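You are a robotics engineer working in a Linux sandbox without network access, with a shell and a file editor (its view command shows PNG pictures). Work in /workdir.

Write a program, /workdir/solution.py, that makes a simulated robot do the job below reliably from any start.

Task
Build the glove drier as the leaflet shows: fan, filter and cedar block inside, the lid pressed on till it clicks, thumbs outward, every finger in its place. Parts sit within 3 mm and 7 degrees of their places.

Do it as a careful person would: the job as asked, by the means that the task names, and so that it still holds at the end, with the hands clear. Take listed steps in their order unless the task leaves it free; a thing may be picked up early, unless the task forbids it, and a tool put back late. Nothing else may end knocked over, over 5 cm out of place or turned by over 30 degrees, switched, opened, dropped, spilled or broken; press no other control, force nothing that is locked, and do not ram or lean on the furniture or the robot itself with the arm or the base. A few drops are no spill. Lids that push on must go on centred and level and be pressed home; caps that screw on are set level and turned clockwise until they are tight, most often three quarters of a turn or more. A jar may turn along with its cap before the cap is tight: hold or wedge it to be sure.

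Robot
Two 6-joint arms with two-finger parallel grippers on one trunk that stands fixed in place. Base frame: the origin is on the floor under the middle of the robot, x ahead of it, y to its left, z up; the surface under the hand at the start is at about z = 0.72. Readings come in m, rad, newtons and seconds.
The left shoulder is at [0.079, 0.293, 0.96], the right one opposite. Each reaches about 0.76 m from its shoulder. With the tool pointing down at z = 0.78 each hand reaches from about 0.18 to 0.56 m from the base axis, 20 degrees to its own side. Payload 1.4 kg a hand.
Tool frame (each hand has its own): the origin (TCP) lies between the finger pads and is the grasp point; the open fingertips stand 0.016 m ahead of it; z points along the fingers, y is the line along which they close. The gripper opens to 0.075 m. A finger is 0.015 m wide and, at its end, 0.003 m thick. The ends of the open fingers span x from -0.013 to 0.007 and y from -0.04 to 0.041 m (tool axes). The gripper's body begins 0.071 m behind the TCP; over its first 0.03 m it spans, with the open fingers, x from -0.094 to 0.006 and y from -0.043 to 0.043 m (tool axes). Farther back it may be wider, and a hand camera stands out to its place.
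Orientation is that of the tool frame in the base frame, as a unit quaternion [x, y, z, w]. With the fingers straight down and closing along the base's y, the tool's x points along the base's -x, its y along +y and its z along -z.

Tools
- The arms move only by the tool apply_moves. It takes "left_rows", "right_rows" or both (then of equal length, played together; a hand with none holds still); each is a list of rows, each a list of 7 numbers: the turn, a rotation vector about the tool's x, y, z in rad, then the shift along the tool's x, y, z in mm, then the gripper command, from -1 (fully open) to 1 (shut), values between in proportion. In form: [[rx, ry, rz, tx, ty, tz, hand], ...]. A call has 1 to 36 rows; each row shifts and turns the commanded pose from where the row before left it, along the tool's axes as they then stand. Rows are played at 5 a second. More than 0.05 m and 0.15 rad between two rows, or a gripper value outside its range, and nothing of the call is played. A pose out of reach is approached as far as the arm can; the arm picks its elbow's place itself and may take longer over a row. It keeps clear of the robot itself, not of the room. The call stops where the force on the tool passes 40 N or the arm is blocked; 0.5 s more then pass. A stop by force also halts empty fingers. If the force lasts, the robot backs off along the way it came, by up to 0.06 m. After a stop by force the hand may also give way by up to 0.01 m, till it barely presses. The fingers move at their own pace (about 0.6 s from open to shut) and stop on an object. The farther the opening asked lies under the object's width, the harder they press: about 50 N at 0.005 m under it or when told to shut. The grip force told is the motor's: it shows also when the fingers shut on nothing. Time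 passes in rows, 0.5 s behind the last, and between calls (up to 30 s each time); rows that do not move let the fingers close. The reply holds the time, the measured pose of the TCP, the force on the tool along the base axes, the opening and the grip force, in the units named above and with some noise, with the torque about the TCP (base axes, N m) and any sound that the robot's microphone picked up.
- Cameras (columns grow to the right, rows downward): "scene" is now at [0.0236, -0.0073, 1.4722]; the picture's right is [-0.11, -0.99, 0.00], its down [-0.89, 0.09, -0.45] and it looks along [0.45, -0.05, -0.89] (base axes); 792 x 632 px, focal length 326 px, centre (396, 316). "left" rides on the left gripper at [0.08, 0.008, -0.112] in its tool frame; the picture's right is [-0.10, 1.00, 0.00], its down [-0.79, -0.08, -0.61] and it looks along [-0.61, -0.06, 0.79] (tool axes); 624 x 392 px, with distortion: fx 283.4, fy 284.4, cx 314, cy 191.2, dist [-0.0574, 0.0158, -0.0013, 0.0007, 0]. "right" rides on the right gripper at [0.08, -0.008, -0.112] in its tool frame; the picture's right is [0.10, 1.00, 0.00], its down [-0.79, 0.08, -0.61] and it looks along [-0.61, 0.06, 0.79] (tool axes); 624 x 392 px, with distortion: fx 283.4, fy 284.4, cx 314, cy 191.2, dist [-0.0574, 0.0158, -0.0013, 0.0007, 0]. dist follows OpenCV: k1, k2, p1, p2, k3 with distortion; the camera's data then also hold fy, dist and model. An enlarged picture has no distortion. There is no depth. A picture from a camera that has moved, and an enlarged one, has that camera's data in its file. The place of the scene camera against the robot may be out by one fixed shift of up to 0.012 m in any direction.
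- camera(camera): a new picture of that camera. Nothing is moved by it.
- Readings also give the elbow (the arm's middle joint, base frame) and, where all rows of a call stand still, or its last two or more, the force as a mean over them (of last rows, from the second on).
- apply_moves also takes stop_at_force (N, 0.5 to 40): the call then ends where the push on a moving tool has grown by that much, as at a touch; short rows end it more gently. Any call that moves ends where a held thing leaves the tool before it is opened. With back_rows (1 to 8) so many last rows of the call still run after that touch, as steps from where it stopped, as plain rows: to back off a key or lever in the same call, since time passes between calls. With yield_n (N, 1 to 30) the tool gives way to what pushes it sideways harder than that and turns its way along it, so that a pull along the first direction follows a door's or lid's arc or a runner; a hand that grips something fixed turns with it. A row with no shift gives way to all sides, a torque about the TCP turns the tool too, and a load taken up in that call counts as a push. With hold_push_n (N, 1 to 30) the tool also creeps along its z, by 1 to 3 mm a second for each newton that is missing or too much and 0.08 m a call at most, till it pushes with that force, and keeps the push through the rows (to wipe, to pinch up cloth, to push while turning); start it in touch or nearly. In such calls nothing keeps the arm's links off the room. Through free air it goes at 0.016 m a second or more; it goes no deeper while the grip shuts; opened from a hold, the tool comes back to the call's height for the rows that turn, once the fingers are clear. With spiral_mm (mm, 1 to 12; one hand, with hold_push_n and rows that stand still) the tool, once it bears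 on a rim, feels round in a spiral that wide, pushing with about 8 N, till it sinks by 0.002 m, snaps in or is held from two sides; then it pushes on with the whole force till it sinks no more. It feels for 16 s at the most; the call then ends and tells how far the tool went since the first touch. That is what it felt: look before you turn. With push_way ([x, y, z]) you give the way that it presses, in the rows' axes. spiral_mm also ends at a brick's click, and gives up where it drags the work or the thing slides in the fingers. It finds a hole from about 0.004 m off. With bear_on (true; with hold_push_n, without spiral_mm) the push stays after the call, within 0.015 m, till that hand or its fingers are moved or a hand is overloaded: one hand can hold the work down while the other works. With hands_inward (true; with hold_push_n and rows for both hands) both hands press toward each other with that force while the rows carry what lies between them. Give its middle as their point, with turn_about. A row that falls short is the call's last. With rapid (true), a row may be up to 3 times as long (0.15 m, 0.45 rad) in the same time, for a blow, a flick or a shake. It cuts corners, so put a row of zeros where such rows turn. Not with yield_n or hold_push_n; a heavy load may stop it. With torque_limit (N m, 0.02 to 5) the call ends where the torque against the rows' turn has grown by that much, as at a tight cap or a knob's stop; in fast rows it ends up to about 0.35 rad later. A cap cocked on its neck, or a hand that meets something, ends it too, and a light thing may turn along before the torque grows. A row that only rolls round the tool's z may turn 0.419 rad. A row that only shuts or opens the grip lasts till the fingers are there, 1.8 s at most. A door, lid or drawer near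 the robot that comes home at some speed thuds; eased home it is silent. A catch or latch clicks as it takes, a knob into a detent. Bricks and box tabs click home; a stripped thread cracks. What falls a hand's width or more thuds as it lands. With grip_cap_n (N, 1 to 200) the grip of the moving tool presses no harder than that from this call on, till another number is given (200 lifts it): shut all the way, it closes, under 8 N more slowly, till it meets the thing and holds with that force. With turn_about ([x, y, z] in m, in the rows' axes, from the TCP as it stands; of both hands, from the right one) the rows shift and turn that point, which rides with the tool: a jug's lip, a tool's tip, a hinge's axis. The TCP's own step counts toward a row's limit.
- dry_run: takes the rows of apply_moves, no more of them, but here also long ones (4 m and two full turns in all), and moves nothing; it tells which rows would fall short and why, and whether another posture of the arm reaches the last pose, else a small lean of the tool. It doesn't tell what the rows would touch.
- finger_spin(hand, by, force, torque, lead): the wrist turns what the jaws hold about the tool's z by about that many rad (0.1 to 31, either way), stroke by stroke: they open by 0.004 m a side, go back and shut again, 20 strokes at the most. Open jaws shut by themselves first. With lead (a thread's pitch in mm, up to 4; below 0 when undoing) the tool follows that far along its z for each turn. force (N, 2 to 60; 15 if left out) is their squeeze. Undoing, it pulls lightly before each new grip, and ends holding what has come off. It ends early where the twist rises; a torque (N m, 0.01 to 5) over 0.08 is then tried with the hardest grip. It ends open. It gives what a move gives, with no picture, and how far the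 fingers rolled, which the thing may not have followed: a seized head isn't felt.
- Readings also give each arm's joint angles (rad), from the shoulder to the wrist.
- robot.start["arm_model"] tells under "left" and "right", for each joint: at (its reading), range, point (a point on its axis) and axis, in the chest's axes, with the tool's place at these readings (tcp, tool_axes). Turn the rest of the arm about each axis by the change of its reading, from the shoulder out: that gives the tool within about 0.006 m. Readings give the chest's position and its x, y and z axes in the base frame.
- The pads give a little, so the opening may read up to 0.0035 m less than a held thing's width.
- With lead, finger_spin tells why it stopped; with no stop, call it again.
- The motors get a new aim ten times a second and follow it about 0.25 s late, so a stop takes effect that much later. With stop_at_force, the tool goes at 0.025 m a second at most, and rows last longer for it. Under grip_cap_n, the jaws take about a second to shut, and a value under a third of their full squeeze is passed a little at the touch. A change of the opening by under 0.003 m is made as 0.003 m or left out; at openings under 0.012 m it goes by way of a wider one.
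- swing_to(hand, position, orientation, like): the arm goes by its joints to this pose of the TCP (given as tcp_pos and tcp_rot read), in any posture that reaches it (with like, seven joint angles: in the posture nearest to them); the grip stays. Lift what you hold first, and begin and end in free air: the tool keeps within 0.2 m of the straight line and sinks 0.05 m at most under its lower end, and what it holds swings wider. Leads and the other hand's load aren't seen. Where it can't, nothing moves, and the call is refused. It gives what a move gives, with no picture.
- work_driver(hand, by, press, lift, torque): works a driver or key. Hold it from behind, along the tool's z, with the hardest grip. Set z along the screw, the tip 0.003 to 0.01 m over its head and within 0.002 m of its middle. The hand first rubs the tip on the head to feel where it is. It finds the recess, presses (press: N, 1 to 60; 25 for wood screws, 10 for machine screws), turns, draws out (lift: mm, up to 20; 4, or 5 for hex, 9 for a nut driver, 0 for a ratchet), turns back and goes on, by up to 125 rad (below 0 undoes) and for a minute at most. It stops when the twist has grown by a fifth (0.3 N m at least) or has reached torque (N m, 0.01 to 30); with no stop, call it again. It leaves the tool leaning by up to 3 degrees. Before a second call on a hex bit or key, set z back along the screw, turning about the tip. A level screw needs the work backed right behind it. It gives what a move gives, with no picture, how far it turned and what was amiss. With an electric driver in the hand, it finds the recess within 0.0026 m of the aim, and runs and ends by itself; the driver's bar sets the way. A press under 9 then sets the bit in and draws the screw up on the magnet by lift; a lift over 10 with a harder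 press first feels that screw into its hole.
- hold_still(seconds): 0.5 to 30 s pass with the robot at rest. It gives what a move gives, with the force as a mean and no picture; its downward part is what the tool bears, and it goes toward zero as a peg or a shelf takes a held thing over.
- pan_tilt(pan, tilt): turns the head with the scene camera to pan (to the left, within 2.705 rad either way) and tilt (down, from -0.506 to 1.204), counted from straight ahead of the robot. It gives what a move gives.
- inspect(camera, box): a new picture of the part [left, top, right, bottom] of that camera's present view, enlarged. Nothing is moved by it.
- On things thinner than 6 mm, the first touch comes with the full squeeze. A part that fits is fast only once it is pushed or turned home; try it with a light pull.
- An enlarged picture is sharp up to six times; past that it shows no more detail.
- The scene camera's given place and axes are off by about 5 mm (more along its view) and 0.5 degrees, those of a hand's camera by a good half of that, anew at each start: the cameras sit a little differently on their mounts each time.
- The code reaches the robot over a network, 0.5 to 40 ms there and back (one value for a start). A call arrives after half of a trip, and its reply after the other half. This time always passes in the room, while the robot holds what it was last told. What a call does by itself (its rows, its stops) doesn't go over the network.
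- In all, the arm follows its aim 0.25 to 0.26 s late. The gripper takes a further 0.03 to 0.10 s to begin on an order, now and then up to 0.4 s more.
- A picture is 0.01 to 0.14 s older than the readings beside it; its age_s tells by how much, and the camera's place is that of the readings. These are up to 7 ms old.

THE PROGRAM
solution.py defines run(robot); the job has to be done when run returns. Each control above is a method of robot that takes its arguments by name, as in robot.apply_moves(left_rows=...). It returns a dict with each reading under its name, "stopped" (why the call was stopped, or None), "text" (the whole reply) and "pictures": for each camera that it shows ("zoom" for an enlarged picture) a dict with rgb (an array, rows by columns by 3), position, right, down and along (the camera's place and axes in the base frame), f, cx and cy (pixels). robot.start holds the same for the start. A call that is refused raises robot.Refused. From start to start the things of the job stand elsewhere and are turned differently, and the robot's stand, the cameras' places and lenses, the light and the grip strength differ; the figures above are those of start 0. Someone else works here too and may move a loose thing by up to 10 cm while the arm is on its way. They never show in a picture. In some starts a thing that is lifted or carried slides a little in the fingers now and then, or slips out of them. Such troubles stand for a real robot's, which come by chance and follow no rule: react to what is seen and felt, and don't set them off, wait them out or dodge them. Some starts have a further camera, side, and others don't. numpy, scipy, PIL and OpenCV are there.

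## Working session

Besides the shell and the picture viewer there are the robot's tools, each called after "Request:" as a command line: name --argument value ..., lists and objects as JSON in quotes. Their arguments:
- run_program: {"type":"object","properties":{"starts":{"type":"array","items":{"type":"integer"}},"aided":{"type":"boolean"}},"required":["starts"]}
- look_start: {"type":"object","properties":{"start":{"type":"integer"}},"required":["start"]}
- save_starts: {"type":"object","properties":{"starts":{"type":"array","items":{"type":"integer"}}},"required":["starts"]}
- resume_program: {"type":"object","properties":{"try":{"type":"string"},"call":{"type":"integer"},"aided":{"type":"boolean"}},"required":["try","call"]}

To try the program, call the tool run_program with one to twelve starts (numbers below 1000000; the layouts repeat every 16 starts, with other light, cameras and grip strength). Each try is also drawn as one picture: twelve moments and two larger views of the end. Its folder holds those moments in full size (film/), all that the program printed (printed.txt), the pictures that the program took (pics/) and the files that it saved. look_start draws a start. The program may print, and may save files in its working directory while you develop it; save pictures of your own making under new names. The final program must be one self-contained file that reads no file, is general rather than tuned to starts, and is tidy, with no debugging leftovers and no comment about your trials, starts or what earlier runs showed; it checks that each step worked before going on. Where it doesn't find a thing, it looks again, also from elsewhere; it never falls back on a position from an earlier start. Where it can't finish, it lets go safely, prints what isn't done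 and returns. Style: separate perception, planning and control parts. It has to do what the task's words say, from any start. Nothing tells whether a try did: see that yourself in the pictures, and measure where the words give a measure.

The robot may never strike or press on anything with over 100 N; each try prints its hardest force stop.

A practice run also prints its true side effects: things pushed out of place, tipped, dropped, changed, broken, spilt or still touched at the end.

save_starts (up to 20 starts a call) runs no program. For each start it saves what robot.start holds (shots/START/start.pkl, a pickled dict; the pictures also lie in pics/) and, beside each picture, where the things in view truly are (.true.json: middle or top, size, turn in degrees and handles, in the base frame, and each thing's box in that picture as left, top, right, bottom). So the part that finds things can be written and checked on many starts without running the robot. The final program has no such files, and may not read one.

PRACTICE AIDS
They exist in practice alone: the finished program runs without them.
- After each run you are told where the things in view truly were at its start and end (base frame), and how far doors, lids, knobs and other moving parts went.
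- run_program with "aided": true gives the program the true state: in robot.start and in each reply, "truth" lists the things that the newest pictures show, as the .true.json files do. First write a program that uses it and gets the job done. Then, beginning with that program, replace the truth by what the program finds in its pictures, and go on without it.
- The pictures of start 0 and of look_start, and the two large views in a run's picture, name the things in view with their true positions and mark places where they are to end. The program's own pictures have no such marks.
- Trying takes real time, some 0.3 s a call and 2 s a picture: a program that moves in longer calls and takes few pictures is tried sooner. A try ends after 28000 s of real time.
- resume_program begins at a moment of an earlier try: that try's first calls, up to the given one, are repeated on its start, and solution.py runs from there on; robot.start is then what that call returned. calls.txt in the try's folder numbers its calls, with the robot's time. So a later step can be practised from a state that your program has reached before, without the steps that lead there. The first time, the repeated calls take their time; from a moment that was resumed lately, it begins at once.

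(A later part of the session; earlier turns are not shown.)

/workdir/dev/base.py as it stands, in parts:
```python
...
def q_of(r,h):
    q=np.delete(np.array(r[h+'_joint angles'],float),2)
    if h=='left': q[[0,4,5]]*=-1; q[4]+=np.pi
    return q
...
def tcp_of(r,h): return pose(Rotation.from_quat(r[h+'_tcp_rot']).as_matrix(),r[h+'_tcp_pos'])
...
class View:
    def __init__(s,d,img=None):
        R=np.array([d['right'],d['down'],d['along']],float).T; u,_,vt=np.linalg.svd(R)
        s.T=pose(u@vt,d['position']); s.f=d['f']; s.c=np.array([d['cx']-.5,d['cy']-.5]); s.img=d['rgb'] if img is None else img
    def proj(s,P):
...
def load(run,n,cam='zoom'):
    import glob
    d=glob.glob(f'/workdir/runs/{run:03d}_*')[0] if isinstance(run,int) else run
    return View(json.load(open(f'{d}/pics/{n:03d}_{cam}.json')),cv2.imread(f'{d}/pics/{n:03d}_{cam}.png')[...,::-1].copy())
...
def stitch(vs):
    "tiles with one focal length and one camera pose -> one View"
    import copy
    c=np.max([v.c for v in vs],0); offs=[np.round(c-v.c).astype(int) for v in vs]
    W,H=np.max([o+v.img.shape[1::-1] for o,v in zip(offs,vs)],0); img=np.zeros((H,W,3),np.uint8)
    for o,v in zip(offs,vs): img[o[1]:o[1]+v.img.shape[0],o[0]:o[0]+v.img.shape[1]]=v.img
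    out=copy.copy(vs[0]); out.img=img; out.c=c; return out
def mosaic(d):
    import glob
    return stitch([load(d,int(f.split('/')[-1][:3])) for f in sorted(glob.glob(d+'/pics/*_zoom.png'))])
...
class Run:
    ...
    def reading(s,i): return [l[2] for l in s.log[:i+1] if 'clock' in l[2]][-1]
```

View /tmp/a.png

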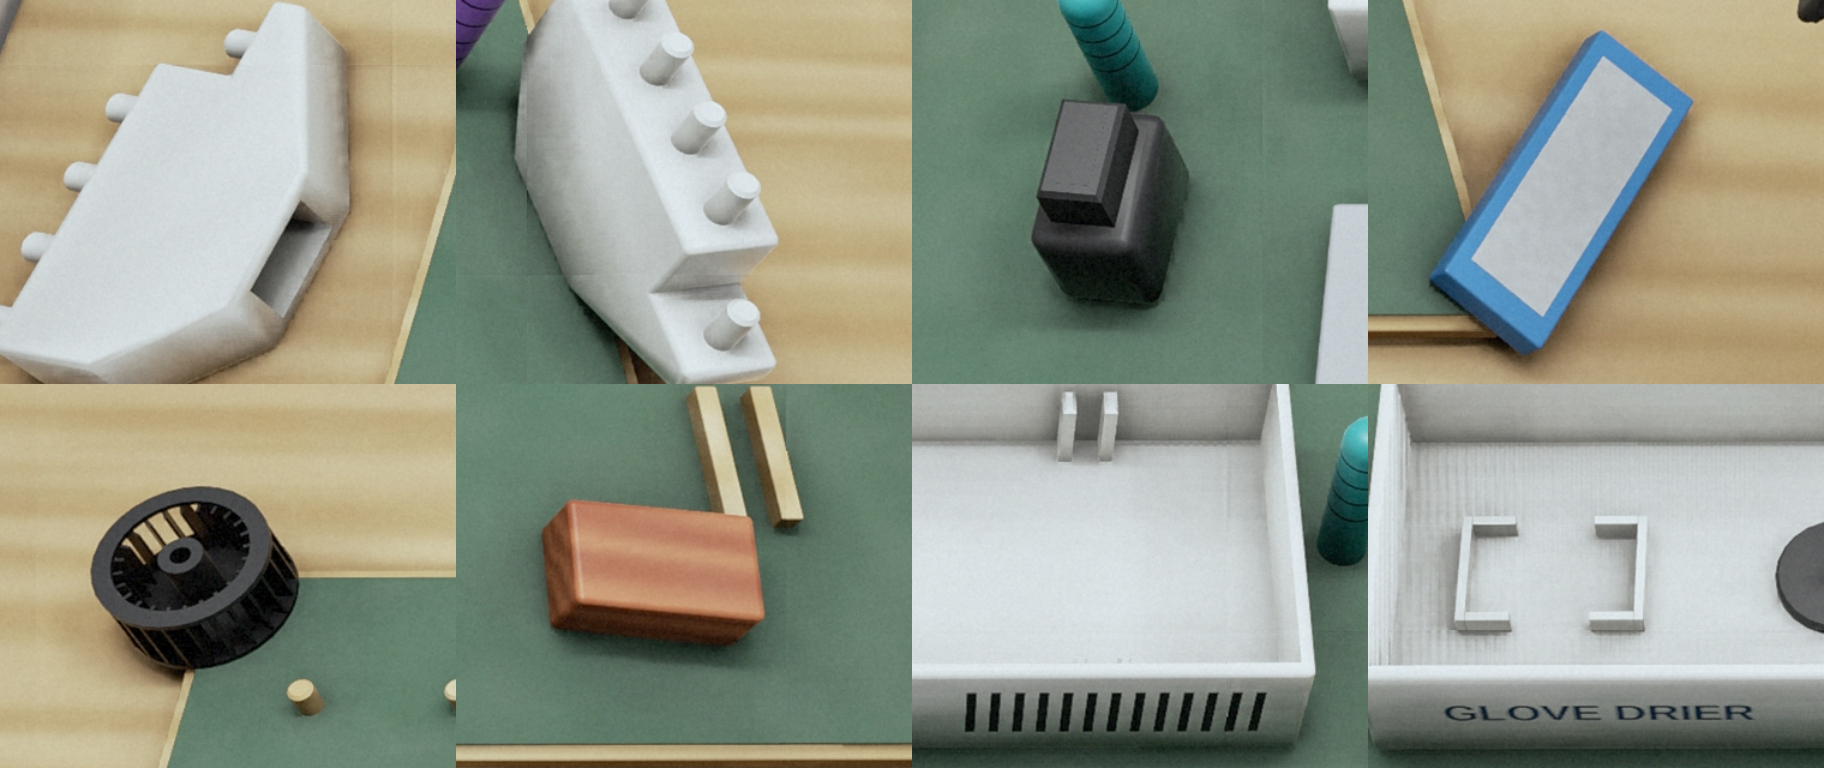

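```bash
mkdir -p /workdir/src; cd /workdir/src; cat > a_geometry.py <<'E'
import itertools

import cv2
import numpy as np
from scipy.optimize import least_squares
from scipy.spatial import ConvexHull, HalfspaceIntersection
from scipy.spatial.transform import Rotation

MM = 1e-3
DEG = np.pi / 180
X, Y, Z = np.eye(3)


class Trouble(Exception):
    """A step did not work out; the message says what was seen or felt."""


def note(*what):
    """Progress report."""
    print(*what)


# ======================================================================================
# Geometry: rigid poses and convex solids
# ======================================================================================

def norm(v):
    return np.sqrt((np.asarray(v, float) ** 2).sum(-1))


def unit(v):
    return np.asarray(v, float) / np.maximum(norm(v), 1e-12)[..., None]


def rot(vector):
    return cv2.Rodrigues(np.asarray(vector, float))[0]


def rotvec(R):
    return Rotation.from_matrix(R).as_rotvec()


def pose(R=None, p=(0, 0, 0)):
    T = np.eye(4)
    T[:3, 3] = p
    if R is not None:
        T[:3, :3] = R
    return T


def shift(x, y, z):
    return pose(None, (x, y, z))


def turn(axis, angle):
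    return pose(rot(np.asarray(axis) * angle))


def inv(T):
    return pose(T[:3, :3].T, -T[:3, :3].T @ T[:3, 3])


def carry(T, points):
    return np.asarray(points) @ T[:3, :3].T + T[:3, 3]


def moved(T, by):
    """T shifted along the axes of its parent frame."""
    return pose(T[:3, :3], T[:3, 3] + by)


def twisted(T, x):
    """T shifted by x[:3] and turned by x[3:], both in its own axes."""
    return T @ pose(rot(x[3:]), x[:3])


def twist(A, B):
    """The inverse of twisted: what takes A to B."""
    D = inv(A) @ B
    return np.r_[D[:3, 3], rotvec(D[:3, :3])]


def blend(A, B, t):
    return twisted(A, twist(A, B) * t)


def angle_between(a, b):
    return np.arccos(np.clip(unit(a) @ unit(b), -1, 1))


def aligning(a, b):
    """The least rotation that takes direction a to direction b."""
    axis = np.cross(a, b)
    if norm(axis) < 1e-9:
        axis = np.cross(a, X if abs(unit(a)[0]) < .9 else Y)
    return rot(unit(axis) * angle_between(a, b))


def yaw_of(T):
    return np.arctan2(T[1, 0] - T[0, 1], T[0, 0] + T[1, 1])


def hull_faces(points):
    """Planes (normal, offset) of the convex hull, and its edges as (start, end, face, face)."""
    hull = ConvexHull(points)
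    planes, face_of = [], []
    for equation in hull.equations:
        same = np.flatnonzero(np.abs(np.reshape(planes, (-1, 4)) - equation).max(1) < 1e-6)
        face_of.append(same[0] if len(same) else len(planes))
        if not len(same):
            planes.append(equation)
    edges = [(*points[np.delete(hull.simplices[i], k)], face_of[i], face_of[j])
             for i, around in enumerate(hull.neighbors) for k, j in enumerate(around)
             if i < j and face_of[i] != face_of[j]]
    return np.array(planes), edges


class Solid:
    """The convex hull of points given in mm, with edges rounded by `radius` mm.

    `traced` solids lend their edges to pose fitting; `paint` is a flat mark with no bulk.
    """

    def __init__(self, points, colour, radius=0., traced=True, paint=False):
        points = np.array(points, float) * MM
        self.colour, self.radius, self.traced, self.paint = np.array(colour, float), radius * MM, traced, paint
        self.planes, self.edges = hull_faces(points)
        self.corners = points[ConvexHull(points).vertices]
        self.normals = self.planes[:, :3]
        if radius:
            core = HalfspaceIntersection(self.planes + [0, 0, 0, self.radius], self.corners.mean(0))
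            planes, self.edges = hull_faces(np.unique(core.intersections.round(10), axis=0))
            self.normals = planes[:, :3]


def box(x, y, z):
    """Corners of a box; a single number stands for a range from minus to plus that."""
    return np.array(list(itertools.product(*[(-r, r) if np.isscalar(r) else r for r in (x, y, z)])), float)


def lathe(profile, at=(0, 0), sides=24):
    """Points of a body turned about a vertical axis, from (radius, height) pairs."""
    angles = (np.arange(sides) + .5) * 2 * np.pi / sides
    grow = 2 / (1 + np.cos(np.pi / sides))
    return np.array([(at[0] + r * grow * np.cos(a), at[1] + r * grow * np.sin(a), z)
                     for r, z in profile for a in angles])


def slab(outline, x):
    """Points of an outline in (y, z), drawn out along x."""
    return np.array([(side, y, z) for side in ((-x, x) if np.isscalar(x) else x) for y, z in outline], float)


class Shape:
    """A union of convex solids, with points along its edges and over its skin."""

    def __init__(self, solids, step=1.5 * MM):
        self.solids = solids
        self.bulk = [s for s in solids if not s.paint]
        self.planes = np.vstack([s.planes for s in solids])
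        self.starts = np.cumsum([0] + [len(s.planes) for s in solids[:-1]])
        self.owner = np.repeat(np.arange(len(solids)), [len(s.planes) for s in solids])
        self.colours = np.array([s.colour for s in solids])
        self.corners = np.vstack([s.corners for s in solids])
        self.low, self.high = self.corners.min(0), self.corners.max(0)
        self.centre = (self.low + self.high) / 2
        self.reach = norm(self.corners - self.centre).max()
        self._sample_edges(step)
        self._skins = {}

    def _sample_edges(self, step):
        rows = [np.zeros((0, 14))]
        for index, solid in enumerate(self.solids):
            for a, b, f, g in solid.edges if solid.traced else ():
                length = norm(b - a)
                count = int(np.clip(round(length / step), 1, 120))
                if length > .2 * MM:
                    along = a + (b - a) * (np.arange(count)[:, None] + .5) / count
                    rest = np.r_[(b - a) / length, solid.normals[f], solid.normals[g], solid.radius, index]
                    rows.append(np.c_[along, np.tile(rest, (count, 1))])
        rows = np.vstack(rows)
        points, normals, radius, index = rows[:, :3], rows[:, 6:12].reshape(-1, 2, 3), rows[:, 12], rows[:, 13].astype(int)
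        bare = np.zeros((len(rows), 2), bool)
        for k in (0, 1):
            inward = -unit(normals[:, 1 - k] - normals[:, k] * (normals[:, 0] * normals[:, 1]).sum(1)[:, None])
            depth = self.depths(points + normals[:, k] * (radius[:, None] + .05 * MM) + inward * .2 * MM)
            depth[np.arange(len(rows)), index] = 1
            depth[:, [s.paint for s in self.solids]] = 1
            bare[:, k] = depth.min(1) > 0
        keep = bare.any(1)
        self.edge_points, self.edge_ways, self.edge_normals = points[keep], rows[keep, 3:6], normals[keep]
        self.edge_radius, self.edge_solid, self.edge_bare = radius[keep], index[keep], bare[keep]

    def depths(self, points):
        """For each point and solid, a lower bound of the distance (negative inside)."""
        return np.maximum.reduceat(points @ self.planes[:, :3].T + self.planes[:, 3], self.starts, axis=1)

    def distance(self, points):
        return self.depths(points).min(1)

    def cast(self, origin, ways, skip):
        """Where rays first meet a solid other than `skip`: distance, solid and face normal."""
        height = (self.planes[:, :3] @ origin + self.planes[:, 3]).astype(np.float32)
        slope = (ways @ self.planes[:, :3].T).astype(np.float32)
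        with np.errstate(divide="ignore", invalid="ignore"):
            t = -height / slope
        entry = np.where(slope < 0, t, np.float32(-9))
        enter = np.maximum.reduceat(entry, self.starts, axis=1)
        leave = np.minimum.reduceat(np.where(slope < 0, np.float32(9), t), self.starts, axis=1)
        enter[~((enter < leave) & (enter > 0)) | (skip[:, None] == np.arange(len(self.solids)))] = np.inf
        solid = enter.argmin(1)
        face = np.where(self.owner == solid[:, None], entry, -np.inf).argmax(1)
        return enter.min(1), solid, self.planes[face, :3]

    def skin(self, spacing):
        """Points about `spacing` apart that cover the surface, corners included."""
        if spacing not in self._skins:
            points = []
            for solid in self.bulk:
                for a, b, c in solid.corners[ConvexHull(solid.corners).simplices]:
                    n = int(np.ceil(max(norm(b - a), norm(c - a), norm(c - b)) / spacing * 1.5))
                    i, j = np.triu_indices(n + 1)
                    points.append(a + np.outer(i / n, b - a) + np.outer(1 - j / n, c - a))
            points = np.vstack(points)
            points = points[self.distance(points) > -.3 * MM]
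            points = points[np.argsort(-norm(points - self.centre))]
            self._skins[spacing] = points[np.unique(np.floor(points / spacing), axis=0, return_index=True)[1]]
        return self._skins[spacing]


class Frame:
    """A pose that hangs from a parent frame; with a shape, it is a body of the scene."""

    def __init__(self, local=None, parent=None, shape=None, name=""):
        self.local = np.eye(4) if local is None else local
        self.parent, self.shape, self.name = parent, shape, name

    @property
    def T(self):
        return self.local if self.parent is None else self.parent.T @ self.local

    @T.setter
    def T(self, T):
        self.local = T if self.parent is None else inv(self.parent.T) @ T

    @property
    def middle(self):
        return carry(self.T, self.shape.centre)

    def hang_from(self, parent):
        T = self.T
        self.parent = parent
        self.T = T

    def hangs_from(self, other):
        return self is other or (self.parent is not None and self.parent.hangs_from(other))

    def copy(self):
        """A free-standing snapshot of this frame."""
        return Frame(self.T, None, self.shape, self.name)
E
cat > d_fitting.py <<'E'
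# ======================================================================================
# Perception: fitting the models to the edges in pictures
# ======================================================================================

class View:
    """A picture without distortion and the frame of the camera that took it."""

    def __init__(self, image, f, centre, frame):
        self.image, self.f, self.centre, self.frame = image, f, np.array(centre, float), frame
        self.size = np.array(image.shape[1::-1])
        self._blurred = {}

    @staticmethod
    def mount(picture):
        """The camera's pose as the robot reports it."""
        axes = np.array([picture["right"], picture["down"], picture["along"]], float).T
        return pose(Rotation.from_matrix(axes).as_matrix(), picture["position"])

    @classmethod
    def of(cls, picture, frame):
        return cls(picture["rgb"], picture["f"], (picture["cx"] - .5, picture["cy"] - .5), frame)

    def project(self, points):
        local = carry(inv(self.frame.T), points)
        return self.f * local[..., :2] / np.maximum(local[..., 2:], 1e-3) + self.centre

    def rays(self, pixels):
        flat = (np.asarray(pixels, float) - self.centre) / self.f
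        return unit(np.concatenate([flat, np.ones(flat.shape[:-1] + (1,))], -1)) @ self.frame.T[:3, :3].T

    def at_height(self, pixels, z):
        ways, origin = self.rays(pixels), self.frame.T[:3, 3]
        return origin + ways * (z - origin[2]) / ways[..., 2:]

    def shows(self, pixels, margin=3):
        return ((pixels > margin) & (pixels < self.size - 1 - margin)).all(-1)

    def shrunk(self, k):
        w, h = self.size // k
        small = cv2.resize(self.image[:h * k, :w * k], (w, h), interpolation=cv2.INTER_AREA)
        return View(small, self.f / k, (self.centre + .5) / k - .5, self.frame)

    def cropped(self, points, margin):
        pixels = self.project(points)
        low = np.clip(pixels.min(0) - margin, 0, self.size - 8).astype(int)
        high = np.clip(pixels.max(0) + margin, low + 8, self.size).astype(int)
        return View(self.image[low[1]:high[1], low[0]:high[0]], self.f, self.centre - low, self.frame)

    def colours(self, pixels, blur=.8):
        """Colours at an array (rows, columns, 2) of pixels."""
        if blur not in self._blurred:
            self._blurred[blur] = cv2.GaussianBlur(self.image.astype(np.float32), (0, 0), blur)
        return cv2.remap(self._blurred[blur], pixels.astype(np.float32), None, cv2.INTER_LINEAR,
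                         borderMode=cv2.BORDER_REPLICATE)


def shaded(colours, normals):
    """Light comes from above: faces look the darker the less they face up."""
    return colours * (.66 + .34 * np.maximum(normals[:, 2:], -.5))


def cast_rays(origin, ways, scene, own=None, own_solid=None):
    """Distance, expected colour and index of the first body that each ray meets."""
    distance, colour, which = np.full(len(ways), np.inf), np.full((len(ways), 3), 170.), np.full(len(ways), -1)
    for index, body in enumerate(scene):
        T, shape = body.T, body.shape
        to_middle = carry(T, shape.centre) - origin
        near = np.flatnonzero(to_middle @ to_middle - np.maximum(ways @ to_middle, 0) ** 2 < shape.reach ** 2)
        if len(near):
            skip = np.full(len(near), -1) if own is None else np.where(own[near] == index, own_solid[near], -1)
            t, solid, normal = shape.cast((origin - T[:3, 3]) @ T[:3, :3], ways[near] @ T[:3, :3], skip)
            first = t < distance[near]
            distance[near[first]], which[near[first]] = t[first], index
            colour[near[first]] = shaded(shape.colours[solid[first]], normal[first] @ T[:3, :3].T)
    return distance, colour, which


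class Outline:
    """The edge points of some bodies that a view should show, with the change of colour across each."""

    def __init__(self, view, bodies, scene, most=260):
        self.view, self.bodies = view, bodies
        scene = list(bodies) + [b for b in scene if b not in bodies]
        origin = view.frame.T[:3, 3]
        parts = [self._edges_of(index, body, origin, 2 * most) for index, body in enumerate(bodies)]
        own, solid, local, world, outward, inner, outer, rim = (np.concatenate(c) for c in zip(*parts))
        aim = world + outward * np.where(rim, .3 * MM, 0)[:, None] - origin
        distance, behind, _ = cast_rays(origin, unit(aim), scene, own, solid)
        change = np.where(rim[:, None], behind, outer) - inner
        keep = np.flatnonzero((distance > norm(aim) - 1.6 * MM) & (norm(change) > 18))
        keep = np.concatenate([self._thinned(keep[own[keep] == index], most) for index in range(len(bodies))])
        self.own, self.local, self.rim = own[keep], local[keep], rim[keep]
        self.change, self.contrast = unit(change[keep]), norm(change[keep])
        world, outward = world[keep], outward[keep]
        self.normal = unit(view.project(world + outward * .1 * MM) - view.project(world))
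        along = unit(view.project(world + np.cross(unit(world - origin), outward) * .1 * MM) - view.project(world))
        self.normal = unit(self.normal - along * (self.normal * along).sum(1)[:, None])
        self.pixels_per_m = view.f / norm(world - origin)

    @staticmethod
    def _thinned(indices, most):
        return indices if len(indices) <= most else indices[np.linspace(0, len(indices) - 1, most).astype(int)]

    def _edges_of(self, index, body, origin, most):
        shape, T = body.shape, body.T
        R = T[:3, :3]
        to_eye = unit((origin - T[:3, 3]) @ R - shape.edge_points)
        facing = np.einsum("nkc,nc->nk", shape.edge_normals, to_eye) * np.where(shape.edge_bare, 1, 0)
        seen = facing > 1e-6
        sharp = (shape.edge_normals[:, 0] * shape.edge_normals[:, 1]).sum(1) < .8
        plain = shape.edge_radius < 1.6 * MM
        rim = seen[:, 0] != seen[:, 1]
        use = np.flatnonzero(rim | (seen.all(1) & sharp & plain & (facing.min(1) > .12)))
        use = use[self.view.shows(self.view.project(carry(T, shape.edge_points[use])))]
        use = self._thinned(use, 2 * most)
        rim, front = rim[use], facing[use].argmax(1)
        near, far = shape.edge_normals[use, front], shape.edge_normals[use, 1 - front]
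        outward = unit(np.cross(shape.edge_ways[use], to_eye[use]))
        outward *= np.sign((outward * (far - near * (near * far).sum(1)[:, None])).sum(1) + 1e-12)[:, None]
        buried = ~shape.edge_bare[use].all(1)
        bulge = np.where(buried[:, None], near, np.where(rim[:, None], outward, unit(near + far)))
        local = shape.edge_points[use] + bulge * shape.edge_radius[use, None]
        colour = shape.colours[shape.edge_solid[use]]
        return (np.full(len(use), index), shape.edge_solid[use], local, carry(T, local), outward @ R.T,
                shaded(colour, near @ R.T), shaded(colour, far @ R.T), rim)

    def __len__(self):
        return len(self.own)

    def world(self):
        points = np.empty_like(self.local)
        for index, body in enumerate(self.bodies):
            points[self.own == index] = carry(body.T, self.local[self.own == index])
        return points

    def response(self, pixels, span, blur):
        """Strength of the expected colour step at whole-pixel offsets along each normal."""
        offsets = np.arange(-span - 1, span + 2)[None, :, None] * self.normal[:, None]
        along = self.normal[:, None, ::-1] * [1, -1]
        colours = sum(self.view.colours(pixels[:, None] + offsets + along * k, blur) for k in (-1.3, 0, 1.3)) / 3
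        level = np.einsum("nkc,nc->nk", colours, self.change)
        return (level[:, 2:] - level[:, :-2]) * (.9 + blur) / self.contrast[:, None]

    def match(self, spread):
        """For each point, where along its normal the likeliest edge lies, and how clear it is."""
        pixels = self.view.project(self.world())
        span = int(np.ceil(2.2 * spread)) + 2
        strength = self.response(pixels, span, .8)
        before, here, after = strength[:, :-2], strength[:, 1:-1], strength[:, 2:]
        peak = (here >= before) & (here > after) & (here * self.contrast[:, None] > 7) & (here > .1)
        offset = np.arange(1 - span, span) + .5 * (before - after) / np.minimum(before - 2 * here + after, -1e-6)
        merit = np.where(peak, np.minimum(here, .7) * np.exp(-.5 * (offset / spread) ** 2), 0)
        rows, best = np.arange(len(self)), merit.argmax(1)
        found = (merit[rows, best] > 0) & self.view.shows(pixels)
        offset = np.where(found, offset[rows, best], 0)
        clarity = np.where(found, np.minimum(here[rows, best] * self.contrast / 30, 1), 0)
        return (pixels * self.normal).sum(1) + offset, offset, clarity

    def agreement(self, within=1.5):
        """For each body: the share of its points that have an edge close by, and their number."""
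        if not len(self):
            return [(0., 0)] * len(self.bodies)
        _, offset, clarity = self.match(within)
        good = (clarity > 0) & (np.abs(offset) < within)
        weight = np.minimum(self.contrast, 70)
        mine = [self.own == index for index in range(len(self.bodies))]
        return [(float((good * weight)[m].sum() / max(weight[m].sum(), 1)), int(m.sum())) for m in mine]

    def scores(self, pixels, blur):
        """How well each of many placements (trials, points, 2) of the points lies on edges."""
        step = self.normal * max(blur, 1)
        across = self.view.colours(pixels + step, blur) - self.view.colours(pixels - step, blur)
        strength = np.einsum("tnc,nc->tn", across, self.change) / np.minimum(self.contrast, 110)
        return (np.clip(strength, -.1, .55) * self.view.shows(pixels)).mean(1)


class Prior:
    """Says that a frame is free to be fitted, and how far it may be from where it is now believed to be.

    `place` and `angle` are standard deviations, as one number or one for each of the given `axes`
    (default: the world's), about the point `pivot` of the frame.
    """

    def __init__(self, frame, place, angle, axes=None, pivot=None):
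        self.frame = frame
        pivot = (np.zeros(3) if frame.shape is None else frame.shape.centre) if pivot is None else pivot
        self.handle = pose(frame.T[:3, :3].T @ (np.eye(3) if axes is None else axes), pivot)
        self.mean = frame.local @ self.handle
        self.sigma = np.maximum(np.r_[np.broadcast_to(place, 3), np.broadcast_to(angle, 3)], 1e-6)
        self.information = np.diag(self.sigma ** -2)

    def offset(self):
        return twist(self.mean, self.frame.local @ self.handle)

    def step(self, x):
        self.frame.local = twisted(self.frame.local @ self.handle, x) @ inv(self.handle)


def edge_jacobian(outline, world, priors):
    """How each edge point moves along its normal, in pixels, as the free frames move."""
    camera = outline.view.frame.T
    local = carry(inv(camera), world)
    pull = np.c_[outline.normal, -(outline.normal * local[:, :2]).sum(1) / local[:, 2]]
    pull = (pull * outline.view.f / local[:, 2:]) @ camera[:3, :3].T
    J = np.zeros((len(world), 6 * len(priors)))
    for k, prior in enumerate(priors):
        sign = np.array([float(body.hangs_from(prior.frame)) for body in outline.bodies])[outline.own]
        sign = sign - outline.view.frame.hangs_from(prior.frame)
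        if sign.any():
            T = prior.frame.T @ prior.handle
            J[:, 6 * k:6 * k + 3] = pull @ T[:3, :3] * sign[:, None]
            J[:, 6 * k + 3:6 * k + 6] = np.cross(world - T[:3, 3], pull) @ T[:3, :3] * sign[:, None]
    return J


def fit(sights, priors, spreads=(6, 3.5, 2, 1.3), most=260):
    """Move the free frames till the models' edges lie on those of the pictures.

    Each sight is (view, bodies to trace, bodies that may hide or back them). Returns the
    covariance of the result, in the priors' coordinates.
    """
    count = 6 * len(priors)
    H = np.eye(count)
    for level, spread in enumerate(spreads):
        if level % 2 == 0 or level == len(spreads) - 1:
            outlines = [o for o in (Outline(*sight, most) for sight in sights) if len(o)]
        for _ in range(2):
            matches = [outline.match(spread) for outline in outlines]
            for _ in range(2):
                H, g = np.zeros((count, count)), np.zeros(count)
                for k, prior in enumerate(priors):
                    H[6 * k:6 * k + 6, 6 * k:6 * k + 6] = prior.information
                    g[6 * k:6 * k + 6] = -prior.information @ prior.offset()
                for outline, (goal, _, clarity) in zip(outlines, matches):
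                    world = outline.world()
                    miss = goal - (outline.view.project(world) * outline.normal).sum(1)
                    crowd = np.maximum(np.bincount(outline.own)[outline.own] / 40, 1)
                    variance = (.35 + .12 * spread) ** 2 + (.1 * MM * outline.pixels_per_m) ** 2
                    weight = clarity / (1 + (miss / (.6 * spread)) ** 2) ** 2 / crowd / variance
                    J = edge_jacobian(outline, world, priors)
                    H += J.T @ (J * weight[:, None])
                    g += J.T @ (miss * weight)
                x = np.linalg.solve(H, g)
                for k, prior in enumerate(priors):
                    prior.step(x[6 * k:6 * k + 6])
    return np.linalg.inv(H)


def search(sights, prior, trials, blur=2.):
    """Try many offsets (rows of six, in the prior's coordinates) of one frame and keep the best."""
    score, points = np.zeros(len(trials)), 0
    T = prior.frame.T @ prior.handle
    turns = Rotation.from_rotvec(trials[:, 3:]).as_matrix()
    for view, bodies, scene in sights:
        outline = Outline(view, bodies, scene, max(300 // len(bodies), 40))
        if len(outline):
            local = carry(inv(T), outline.world())
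            if view.frame.hangs_from(prior.frame):
                local = (local - trials[:, None, :3]) @ turns
            else:
                local = local @ turns.transpose(0, 2, 1) + trials[:, None, :3]
            score += outline.scores(view.project(carry(T, local)), blur) * len(outline)
            points += len(outline)
    score = score / max(points, 1) - .002 * ((trials / prior.sigma) ** 2).sum(1)
    prior.step(trials[score.argmax()])
    return score.max()


def grid(*ranges):
    """All combinations of six offsets, each given as 0 or as (reach, step)."""
    axes = [np.arange(-round(r[0] / r[1]), round(r[0] / r[1]) + 1) * r[1] if r else [0.] for r in ranges]
    return np.stack(np.meshgrid(*axes), -1).reshape(-1, 6)
E
cat > ../dev/pshapes.py <<'E'
# parametric shapes for dimension fitting
WHITE,GREY,BLACK,WOOD,FELT=(228,228,226),(175,175,178),(48,48,50),(212,180,122),(62,100,72)
D=dict(mx0=-230,mx1=110,my=438,mb=2.5,pr=4,ph=9,bx=8,by=15,bh=10,bpx=-45,bpy=300,rx0=-168,rx1=-128,ry0=-360,ry1=-376,rw=3.4,rh=10,
 wall=4,floor=4,dr=19,dh=8,pinr=3,pinh=27,cy=82,cix=16,ciy=26,ct=3,ch=12,cl=12,sy=-85,sg=4.6,st=3,sx=43,sh=32,
 lz=6,lt=4,kr=14,kh=22,gx=9,gy=15,gh=14,gp=72,gc=1.5,ox=5.5,oy=11,
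 wh=44,wr=3,wx=9,wy=15,wc=1.5,py0=-46,py1=77,pb=22,pz=66,pz0=42,pzt=48,pzt0=38,pys=52,pgr=4,pgh=12,pg0=-35,pgp=24,pgt=65,pro=1.2,
 fr=28,fi=22,hr=6.5,hh=22,hi=3.2,cr=1.2,ff=5)
def peg(r,z0,z1,at,c=.8): return lathe([(r,z0),(r,z1-c),(r-c,z1)],at,16)
def spigot(x,y,z0,z1,c,at=0): return np.r_[box(x,y,(z0,z1-c)),box(x-c,y-c,(z1-c,z1))]+(0,at,0)
def make(name,d):
    g=type('g',(),d)
    if name=='mat':
        S=[Solid(box((g.mx0,g.mx1),g.my,(-9,-.1)),WOOD),Solid(box((g.mx0+g.mb,g.mx1-g.mb),g.my-g.mb,(-1,0)),FELT)]
        S+=[Solid(peg(g.pr,0,g.ph,(55,s*(195+50*k))),WOOD) for s in (1,-1) for k in range(5)]
        S+=[Solid(spigot(g.bx,g.by,0,g.bh,1.5)+(g.bpx,s*g.bpy,0),WOOD) for s in (1,-1)]
        S+=[Solid(box((g.rx0,g.rx1),(y-g.rw,y+g.rw),(0,g.rh)),WOOD) for y in (g.ry0,g.ry1)]
        return Shape(S,3*MM)
    if name=='table': return Shape([Solid(box((-272,600),596,(-40,-9)),WOOD,traced=False)])
    if name=='base':
        w=g.wall; S=[Solid(box(55-w,140-w,(0,g.floor)),WHITE,traced=False)]
        for s in (1,-1):
            S+=[Solid(box((s*(55-w),s*55),140,(0,46)),WHITE,.6),Solid(box(55,(s*(140-w),s*140),(0,46)),WHITE,.6)]
            S+=[Solid(box(g.cix+g.ct,(g.cy+s*g.ciy,g.cy+s*(g.ciy+g.ct)),(g.floor,g.ch)),WHITE)]
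            for t in (1,-1):
                S+=[Solid(box((t*g.cix,t*(g.cix+g.ct)),(g.cy+s*g.ciy,g.cy+s*g.cl),(g.floor,g.ch)),WHITE),Solid(box((t*g.sx,t*(55-w)),(g.sy+s*g.sg,g.sy+s*(g.sg+g.st)),(g.floor,g.sh)),WHITE)]
        S+=[Solid(lathe([(g.dr,g.floor),(g.dr,g.dh)],sides=32),BLACK),Solid(peg(g.pinr,g.dh,g.pinh,(0,0)),(120,120,120))]
        return Shape(S,2*MM)
    if name=='lid':
        t=g.lt; S=[Solid(box(55,140,(0,t)),GREY,.6),Solid(box(50,135,(-g.lz,0)),GREY,traced=False),Solid(lathe([(g.kr,t),(g.kr,t+g.kh-2),(g.kr-2,t+g.kh)],sides=32),WHITE)]
        for s in (1,-1): S+=[Solid(spigot(g.gx,g.gy,t,t+g.gh,g.gc,s*g.gp),(150,150,153)),Solid(box(g.ox,g.oy,(t+g.gh-1,t+g.gh+.05))+(0,s*g.gp,0),BLACK,paint=True)]
        return Shape(S,2*MM)
    if name=='wrist': return Shape([Solid(box(15,22,(0,g.wh)),BLACK,g.wr),Solid(spigot(g.wx,g.wy,g.wh,58,g.wc),(66,66,68))])
    if name=='palm':
        S=[Solid(slab([(-g.pb,0),(g.pb,0),(g.pys,(g.pys-g.pb)/(g.py1-g.pb)*g.pzt0+.5),(g.pys,g.pz),(g.py0,g.pz),(g.py0,g.pz0)],14),WHITE,g.pro),
           Solid(slab([(g.pb,0),(g.py1,g.pzt0),(g.py1,g.pzt),(g.pb,g.pzt)],14),WHITE,g.pro)]
        S+=[Solid(peg(g.pgr,g.pz,g.pz+g.pgh,(0,g.pg0+g.pgp*k)),WHITE) for k in range(4)]+[Solid(peg(g.pgr,g.pzt,g.pzt+g.pgh,(0,g.pgt)),WHITE)]
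        return Shape(S)
    if name=='fan': return Shape([Solid(lathe([(g.fr,0),(g.fr,24)],sides=48),(45,45,47))])
    if name=='cedar': return Shape([Solid(box(15,25,(0,24)),(180,88,55),g.cr)])
    if name=='filter': return Shape([Solid(box(50.5,4,(0,30)),(45,125,200),.5)]+[Solid(box(50.5-g.ff,(s*3,s*4.05),(g.ff,30-g.ff)),(205,205,208),paint=True) for s in (1,-1)])
    r,h,c={'thumb':(9,48,(235,120,40)),'little':(7.5,50,(232,200,50)),'medium':(8,64,(35,160,160)),'long':(8,75,(125,70,175))}[name]
    return Shape([Solid(lathe([(r,0)]+[(r*np.cos(a),h-r+r*np.sin(a)) for a in np.radians([0,18,36,54,72,86])]),c)])
E
cat > ../dev/dv.py <<'E'
# dev helper: exec the src modules into one namespace, plus drawing helpers
import glob,pickle,json,time,sys
sys.path.insert(0,'/workdir/dev')
import base as B
for _f in sorted(glob.glob('/workdir/src/*.py')): exec(compile(open(_f).read(),_f,'exec'))
np.set_printoptions(precision=4,suppress=True,linewidth=170)
show=B.show
def conv(v): return View(v.img,v.f,v.c,Frame(v.T.copy()))
def draw(view,bodies,scene,s=1,gamma=.75,most=400,img=None):
    im=(255*(view.image/255.)**gamma).astype(np.uint8) if img is None else img
    if s!=1 and img is None: im=cv2.resize(im,None,fx=s,fy=s,interpolation=cv2.INTER_CUBIC if s>1 else cv2.INTER_AREA)
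    o=Outline(view,bodies,scene,most)
    if len(o):
        _,off,cl=o.match(1.5)
        for p,a,c in zip(view.project(o.world()),off,cl):
            cv2.circle(im,tuple((((p+.5)*s-.5)*16).round().astype(int)),14,(0,255,0) if c>0 and abs(a)<1.5 else (255,0,0),-1,cv2.LINE_AA,4)
    return im
def sheet(ims,cols,w=None):
    H=max(i.shape[0] for i in ims); W=max(i.shape[1] for i in ims)
    ims=[np.pad(i,((0,H-i.shape[0]),(0,W-i.shape[1]),(0,0))) for i in ims]; ims+=[ims[0]*0]*(-len(ims)%cols)
    im=np.vstack([np.hstack(ims[k:k+cols]) for k in range(0,len(ims),cols)])
    return im if w is None else cv2.resize(im,None,fx=w/im.shape[1],fy=w/im.shape[1],interpolation=cv2.INTER_AREA)
KIND={'glove drier base':'base','fan wheel':'fan','air filter':'filter','cedar block':'cedar','wrist tube':'wrist','drier palm':'palm','little finger tube':'little','medium finger tube':'medium','long finger tube':'long','thumb tube':'thumb'}
def truth(s): return json.load(open(f'/workdir/shots/{s}/pics/000_scene.true.json'))['things']
E
cd /workdir; cat > dev/t1.py <<'E'
from dv import *
exec(open('/workdir/dev/pshapes.py').read())
def world(s,SH):
    W=[]; T=truth(s); b=np.array(T[0]['centre']); b[2]=.729
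    W=[Frame(pose(None,b),None,SH[n],n) for n in ('mat','table')]+[Frame(pose(None,b+(-.156,0,.006)),None,SH['lid'],'lid')]
    for t in T:
        k=KIND[t['name']]; sh=SH[k]
        if t['tilt']: continue
        R=rot(Z*(t['yaw']+(90 if k in('base','filter') else -90))*DEG)
        W.append(Frame(pose(R,np.array(t['centre'])-R@sh.centre),None,sh,k))
    return W
NAMES=['mat','table','base','lid','wrist','palm','fan','cedar','filter','thumb','little','medium','long']
if __name__=='__main__':
    t=time.time(); SH={n:make(n,D) for n in NAMES}; print(time.time()-t)
    W=world(0,SH); v=conv(B.mosaic('/workdir/runs/004_start0')); T0=v.frame.T.copy()
    by=lambda *n:[b for b in W if b.name in n]
    t=time.time(); s=v.shrunk(4); p=Prior(v.frame,.012,.01)
    print(search([(s,by('mat','base'),W)],p,grid((.03,.003),(.03,.003),0,0,0,(.015,.005))),time.time()-t)
    fit([(s,by('mat','base','long'),W)],[p]);fit([(v,by('mat','base','long'),W)],[p],(4,2,1.3)); print(p.offset(),time.time()-t)
    ims=[]
    for n in ('base','lid','palm','wrist','fan','cedar','medium'):
        b=by(n)[-1]; c=v.cropped(carry(b.T,b.shape.corners),25); p=Prior(b,(.003,.003,.0003),(.003,.003,.03)); fit([(c,[b],W)],[p]); print(n,p.offset()*1000,Outline(c,[b],W).agreement())
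        ims.append(draw(c,[b],W,s=min(800/c.size[0],400/c.size[1]) if n in('base','lid') else min(400/c.size[0],400/c.size[1]),most=900))
    show(sheet([np.hstack([sheet(ims[:2],2)]),sheet(ims[2:6],4)],1))
E
cd dev; python3 t1.py
```

```text
0.2437758445739746
0.25233452731137085 0.17255282402038574
[ 0.0012  0.0049 -0.0079  0.0045  0.008  -0.0014] 0.3583972454071045
base [-0.985   0.1574 -0.032   0.3219 -1.6306  0.5193] [(0.5524941316659434, 260)]
lid [ -1.0036   0.3194  -0.0033   0.0691   0.0037 -15.1151] [(0.04086059150171183, 260)]
palm [-1.0683  1.4176 -0.0171 -0.0475  0.4163 13.1297] [(0.44683948420434577, 260)]
wrist [ -0.2573  -0.0336  -0.0277  -0.0807   0.8679 -14.1727] [(0.4765876305271504, 165)]
fan [-0.5563 -0.174  -0.0931  0.5604  0.2939 -5.7217] [(0.9710569900897394, 168)]
cedar [ 0.0255  0.5524 -0.0452 -0.0286  0.2262 -3.3588] [(0.6607142857142857, 168)]
medium [-0.0371 -0.0123 -0.0506  0.7333  0.003  21.4623] [(0.956467826338354, 106)]
```

```bash
cd /workdir/dev; sed -i 's/b=by(n)\[-1\]; c=v.cropped(carry(b.T,b.shape.corners),25); p=Prior(b,(.003,.003,.0003),(.003,.003,.03)); /b=by(n)[-1]; c=v.cropped(carry(b.T,b.shape.corners),45); p=Prior(b,(.008,.008,.0003),(.003,.003,.03)); search([(c,[b],W)],p,grid((.02,.001),(.02,.001),0,0,0,(.04,.01))) if n=="lid" else 0; /' t1.py; python3 t1.py | head -4
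```

```text
0.23272919654846191
0.25233452731137085 0.16818761825561523
[ 0.0012  0.0049 -0.0079  0.0045  0.008  -0.0014] 0.34902238845825195
base [-0.99    0.1591 -0.0262  0.3168 -1.6177  0.5131] [(0.5524941328320695, 260)]
```

View /tmp/a.png

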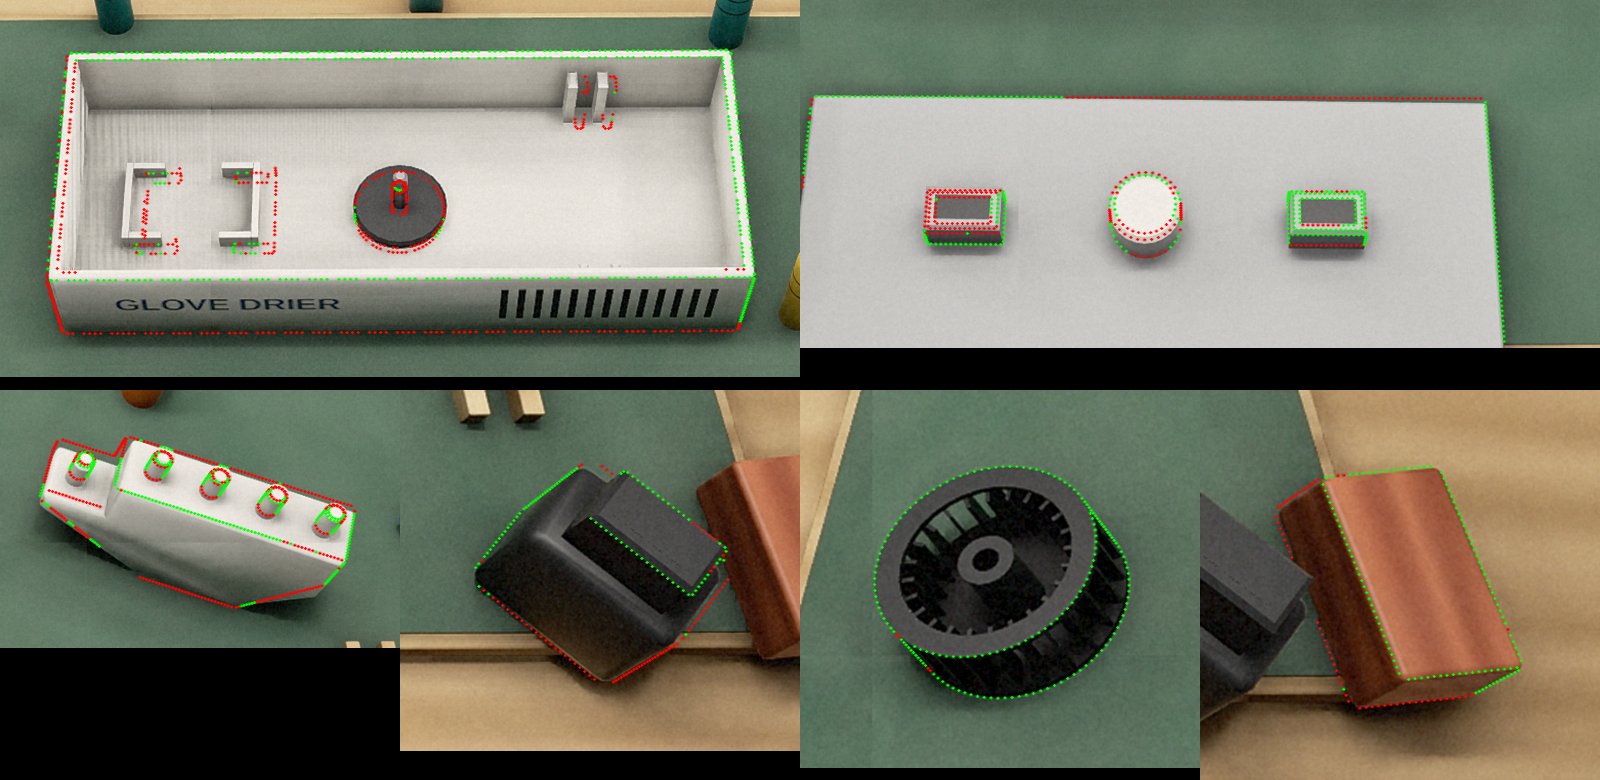

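```bash
cd /workdir/dev; sed -i 's/cy=82,/cy=90,/; s/sy=-85,/sy=-80,/; s/wall=4,floor=4,dr=19,dh=8,pinr=3,pinh=27/wall=3.2,floor=6,dr=19,dh=10,pinr=3,pinh=32/' pshapes.py; cat > t2.py <<'E'
from t1 import *
SH={n:make(n,D) for n in NAMES}
def setup(run,s,SH=SH):
    R=B.Run(run); W=world(s,SH); by=lambda *n:[b for b in W if b.name in n]
    tiles=[]
    for i in R.ids:
        if R.log[i][0]=='inspect' and R.log[i][1]['camera']=='scene': tiles.append(R.view(i))
        elif tiles: break
        if tiles and R.log[i+1][0]!='inspect': break
    v=conv(B.stitch(tiles)); sm=v.shrunk(4); p=Prior(v.frame,.012,.01)
    search([(sm,by('mat','base'),W)],p,grid((.03,.003),(.03,.003),0,0,0,(.015,.005)))
    fit([(sm,by('mat','base','long'),W)],[p]);fit([(v,by('mat','base','long'),W)],[p],(4,2,1.3))
    for b in W[2:]:
        p=Prior(b,(.008,.008,.0001),(.001,.001,.05))
        if b.name=='lid': search([(sm,[b],W)],p,grid((.05,.002),(.05,.002),0,0,0,(.12,.02)))
        if b.name!='base': fit([(v,[b],W)],[p])
    return R,W,v
FING=[Shape([Solid(np.r_[box((-9,8),(0,s*5),(15,19)),box((-80,14),(0,s*26),(-75,-45))],BLACK,traced=False)]) for s in (1,-1)]
BODY=Shape([Solid(box((-96,10),48,(-100,-62)),BLACK,traced=False)])
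def gripper(hand,w): return [Frame(shift(0,s*w/2,0),hand,f) for s,f in zip((1,-1),FING)]+[Frame(None,hand,BODY)]
if __name__=='__main__':
    R,W,v=setup(6,0); out=[]; print([ (b.name,b.T[:3,3]) for b in W[2:3]])
    for i in R.ids:
        a=R.log[i][1]
        if a.get('box')!=[0,0,624,392]: continue
        h=a['camera']; r=R.reading(i); hv=conv(R.view(i)); T0=hv.frame.T.copy(); Tt=B.tcp_of(r,h)
        G=gripper(Frame(inv(T0)@Tt,hv.frame),.075); tr=[b for b in W if b.name not in('table','wrist')]
        p=Prior(hv.frame,.012,.05,axes=T0[:3,:3]); t=time.time()
        sc=search([(hv,tr,W+G)],p,grid(0,0,0,(.12,.012),(.12,.012),(.09,.03)),3)
        C=fit([(hv,tr,W+G)],[p],(6,5,3.5,2.5,1.6,1.2),150); o=Outline(hv,tr,W+G); ag=np.array(o.agreement(1)); g=ag[:,0]@ag[:,1]/ag[:,1].sum()
        e=twist(Tt,hv.frame.T@inv(T0)@Tt); out.append((h,i,B.q_of(r,h),Tt,T0,hv.frame.T.copy(),g,r))
        if len(out)%6==0: print(h,i,round(g,2),(e[:3]*1000).round(1),(e[3:]/DEG).round(2),(np.sqrt(np.diag(C))*1000).round(2),round(time.time()-t,2))
    print(np.array([o[6] for o in out]).round(2)); print((inv(out[0][3])@out[0][4]),hv.f,hv.centre,hv.size)
    pickle.dump(out,open('kin6.pkl','wb'))
E
python3 t2.py
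```

```text
Traceback (most recent call last):
  File "/workdir/dev/t2.py", line 22, in <module>
    R,W,v=setup(6,0); out=[]; print([ (b.name,b.T[:3,3]) for b in W[2:3]])
          ~~~~~^^^^^
  File "/workdir/dev/t2.py", line 15, in setup
    if b.name=='lid': search([(sm,[b],W)],p,grid((.05,.002),(.05,.002),0,0,0,(.12,.02)))
                      ~~~~~~^^^^^^^^^^^^^^^^^^^^^^^^^^^^^^^^^^^^^^^^^^^^^^^^^^^^^^^^^^^^
  File "/workdir/src/d_fitting.py", line 262, in search
    score += outline.scores(view.project(carry(T, local)), blur) * len(outline)
             ~~~~~~~~~~~~~~^^^^^^^^^^^^^^^^^^^^^^^^^^^^^^^^^^^^^
  File "/workdir/src/d_fitting.py", line 172, in scores
    across = self.view.colours(pixels + step, blur) - self.view.colours(pixels - step, blur)
             ~~~~~~~~~~~~~~~~~^^^^^^^^^^^^^^^^^^^^^
  File "/workdir/src/d_fitting.py", line 53, in colours
    return cv2.remap(self._blurred[blur], pixels.astype(np.float32), None, cv2.INTER_LINEAR,
           ~~~~~~~~~^^^^^^^^^^^^^^^^^^^^^^^^^^^^^^^^^^^^^^^^^^^^^^^^^^^^^^^^^^^^^^^^^^^^^^^^
cv2.error: OpenCV(4.12.0) /io/opencv/modules/imgproc/src/imgwarp.cpp:1713: error: (-215:Assertion failed) dst.cols < SHRT_MAX && dst.rows < SHRT_MAX && src.cols < SHRT_MAX && src.rows < SHRT_MAX in function 'remap'
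```

```bash
cd /workdir/dev; python3 - <<'E'
s=open('../src/d_fitting.py').read()
old=s[s.index("        if len(outline):\n            local = carry(inv(T), outline.world())"):s.index("    score = score / max(points, 1)")]
new='''        if not len(outline):
            continue
        local = carry(inv(T), outline.world())
        points += len(outline)
        for first in range(0, len(trials), 1000):
            some = slice(first, first + 1000)
            if view.frame.hangs_from(prior.frame):
                tried = (local - trials[some, None, :3]) @ turns[some]
            else:
                tried = local @ turns[some].transpose(0, 2, 1) + trials[some, None, :3]
            score[some] += outline.scores(view.project(carry(T, tried)), blur) * len(outline)
'''
open('../src/d_fitting.py','w').write(s.replace(old,new))
E
sed -i 's/grid((.05,.002),(.05,.002),0,0,0,(.12,.02))/grid((.05,.003),(.05,.003),0,0,0,(.12,.03))/' t2.py; python3 t2.py
```

```text
[('lid', array([0.2898, 0.0216, 0.735 ]))]
left 32 0.61 [ 7.2 -2.  -0.7] [0.6  0.38 0.92] [0.35 0.36 0.18 0.79 0.82 0.79] 0.31
left 50 0.53 [ 5.2 -1.8 -1. ] [0.6  0.37 1.26] [0.33 0.37 0.17 1.07 0.96 0.43] 0.34
left 65 0.55 [ 5.2 -1.4  1.8] [-0.3  -0.24  1.02] [0.3  0.41 0.09 1.27 0.62 0.35] 0.32
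left 77 0.68 [ 5.4 -1.1 -0.7] [0.04 0.11 1.28] [0.24 0.35 0.12 1.09 0.6  0.32] 0.33
left 89 0.69 [ 6.3  0.4 -0.9] [-0.43  0.2   1.28] [0.53 0.42 0.16 1.32 1.57 0.88] 0.19
left 101 0.61 [ 5.  -2.1 -0.4] [0.82 0.44 1.23] [0.28 0.33 0.24 0.9  0.7  0.57] 0.32
right 198 0.74 [ 1.3  0.4 -2.8] [0.24 2.63 1.66] [0.51 0.66 0.37 2.26 1.08 0.76] 0.21
right 216 0.67 [ 0.3 -1.4 -1.6] [1.15 2.68 0.95] [0.29 0.41 0.15 1.39 0.61 0.53] 0.32
right 231 0.69 [ 9.7  1.1 -2.3] [-2.82  1.8   1.45] [0.51 0.34 0.16 0.71 1.03 0.91] 0.32
right 243 0.62 [ 7.7  1.9 -3.4] [-2.74  1.36  1.74] [0.35 0.4  0.19 0.8  0.8  0.82] 0.3
right 255 0.49 [ 2.5  1.1 -1.2] [-3.32  0.13  2.09] [0.45 0.39 0.33 0.72 0.96 1.48] 0.33
right 267 0.67 [ 6.9  1.6 -0.5] [-1.63  2.46  1.07] [0.45 0.46 0.24 0.96 0.93 1.06] 0.33
[0.6  0.73 0.56 0.68 0.65 0.61 0.63 0.65 0.57 0.67 0.56 0.53 0.66 0.63 0.64 0.57 0.6  0.55 0.54 0.63 0.65 0.67 0.56 0.68 0.61 0.63 0.64 0.66 0.62 0.69 0.68 0.71 0.62
 0.58 0.49 0.61 0.51 0.68 0.64 0.5  0.65 0.74 0.63 0.58 0.69 0.61 0.63 0.67 0.54 0.62 0.73 0.59 0.66 0.69 0.67 0.54 0.68 0.65 0.59 0.62 0.7  0.62 0.59 0.59 0.66 0.49
 0.57 0.51 0.52 0.62 0.68 0.67]
[[-0.098  -0.7872 -0.6089  0.0798]
 [ 0.9952 -0.0775 -0.06    0.0079]
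 [ 0.0001 -0.6119  0.791  -0.1112]
 [ 0.      0.      0.      1.    ]] 266.6 [314.3 187.8] [624 388]
```

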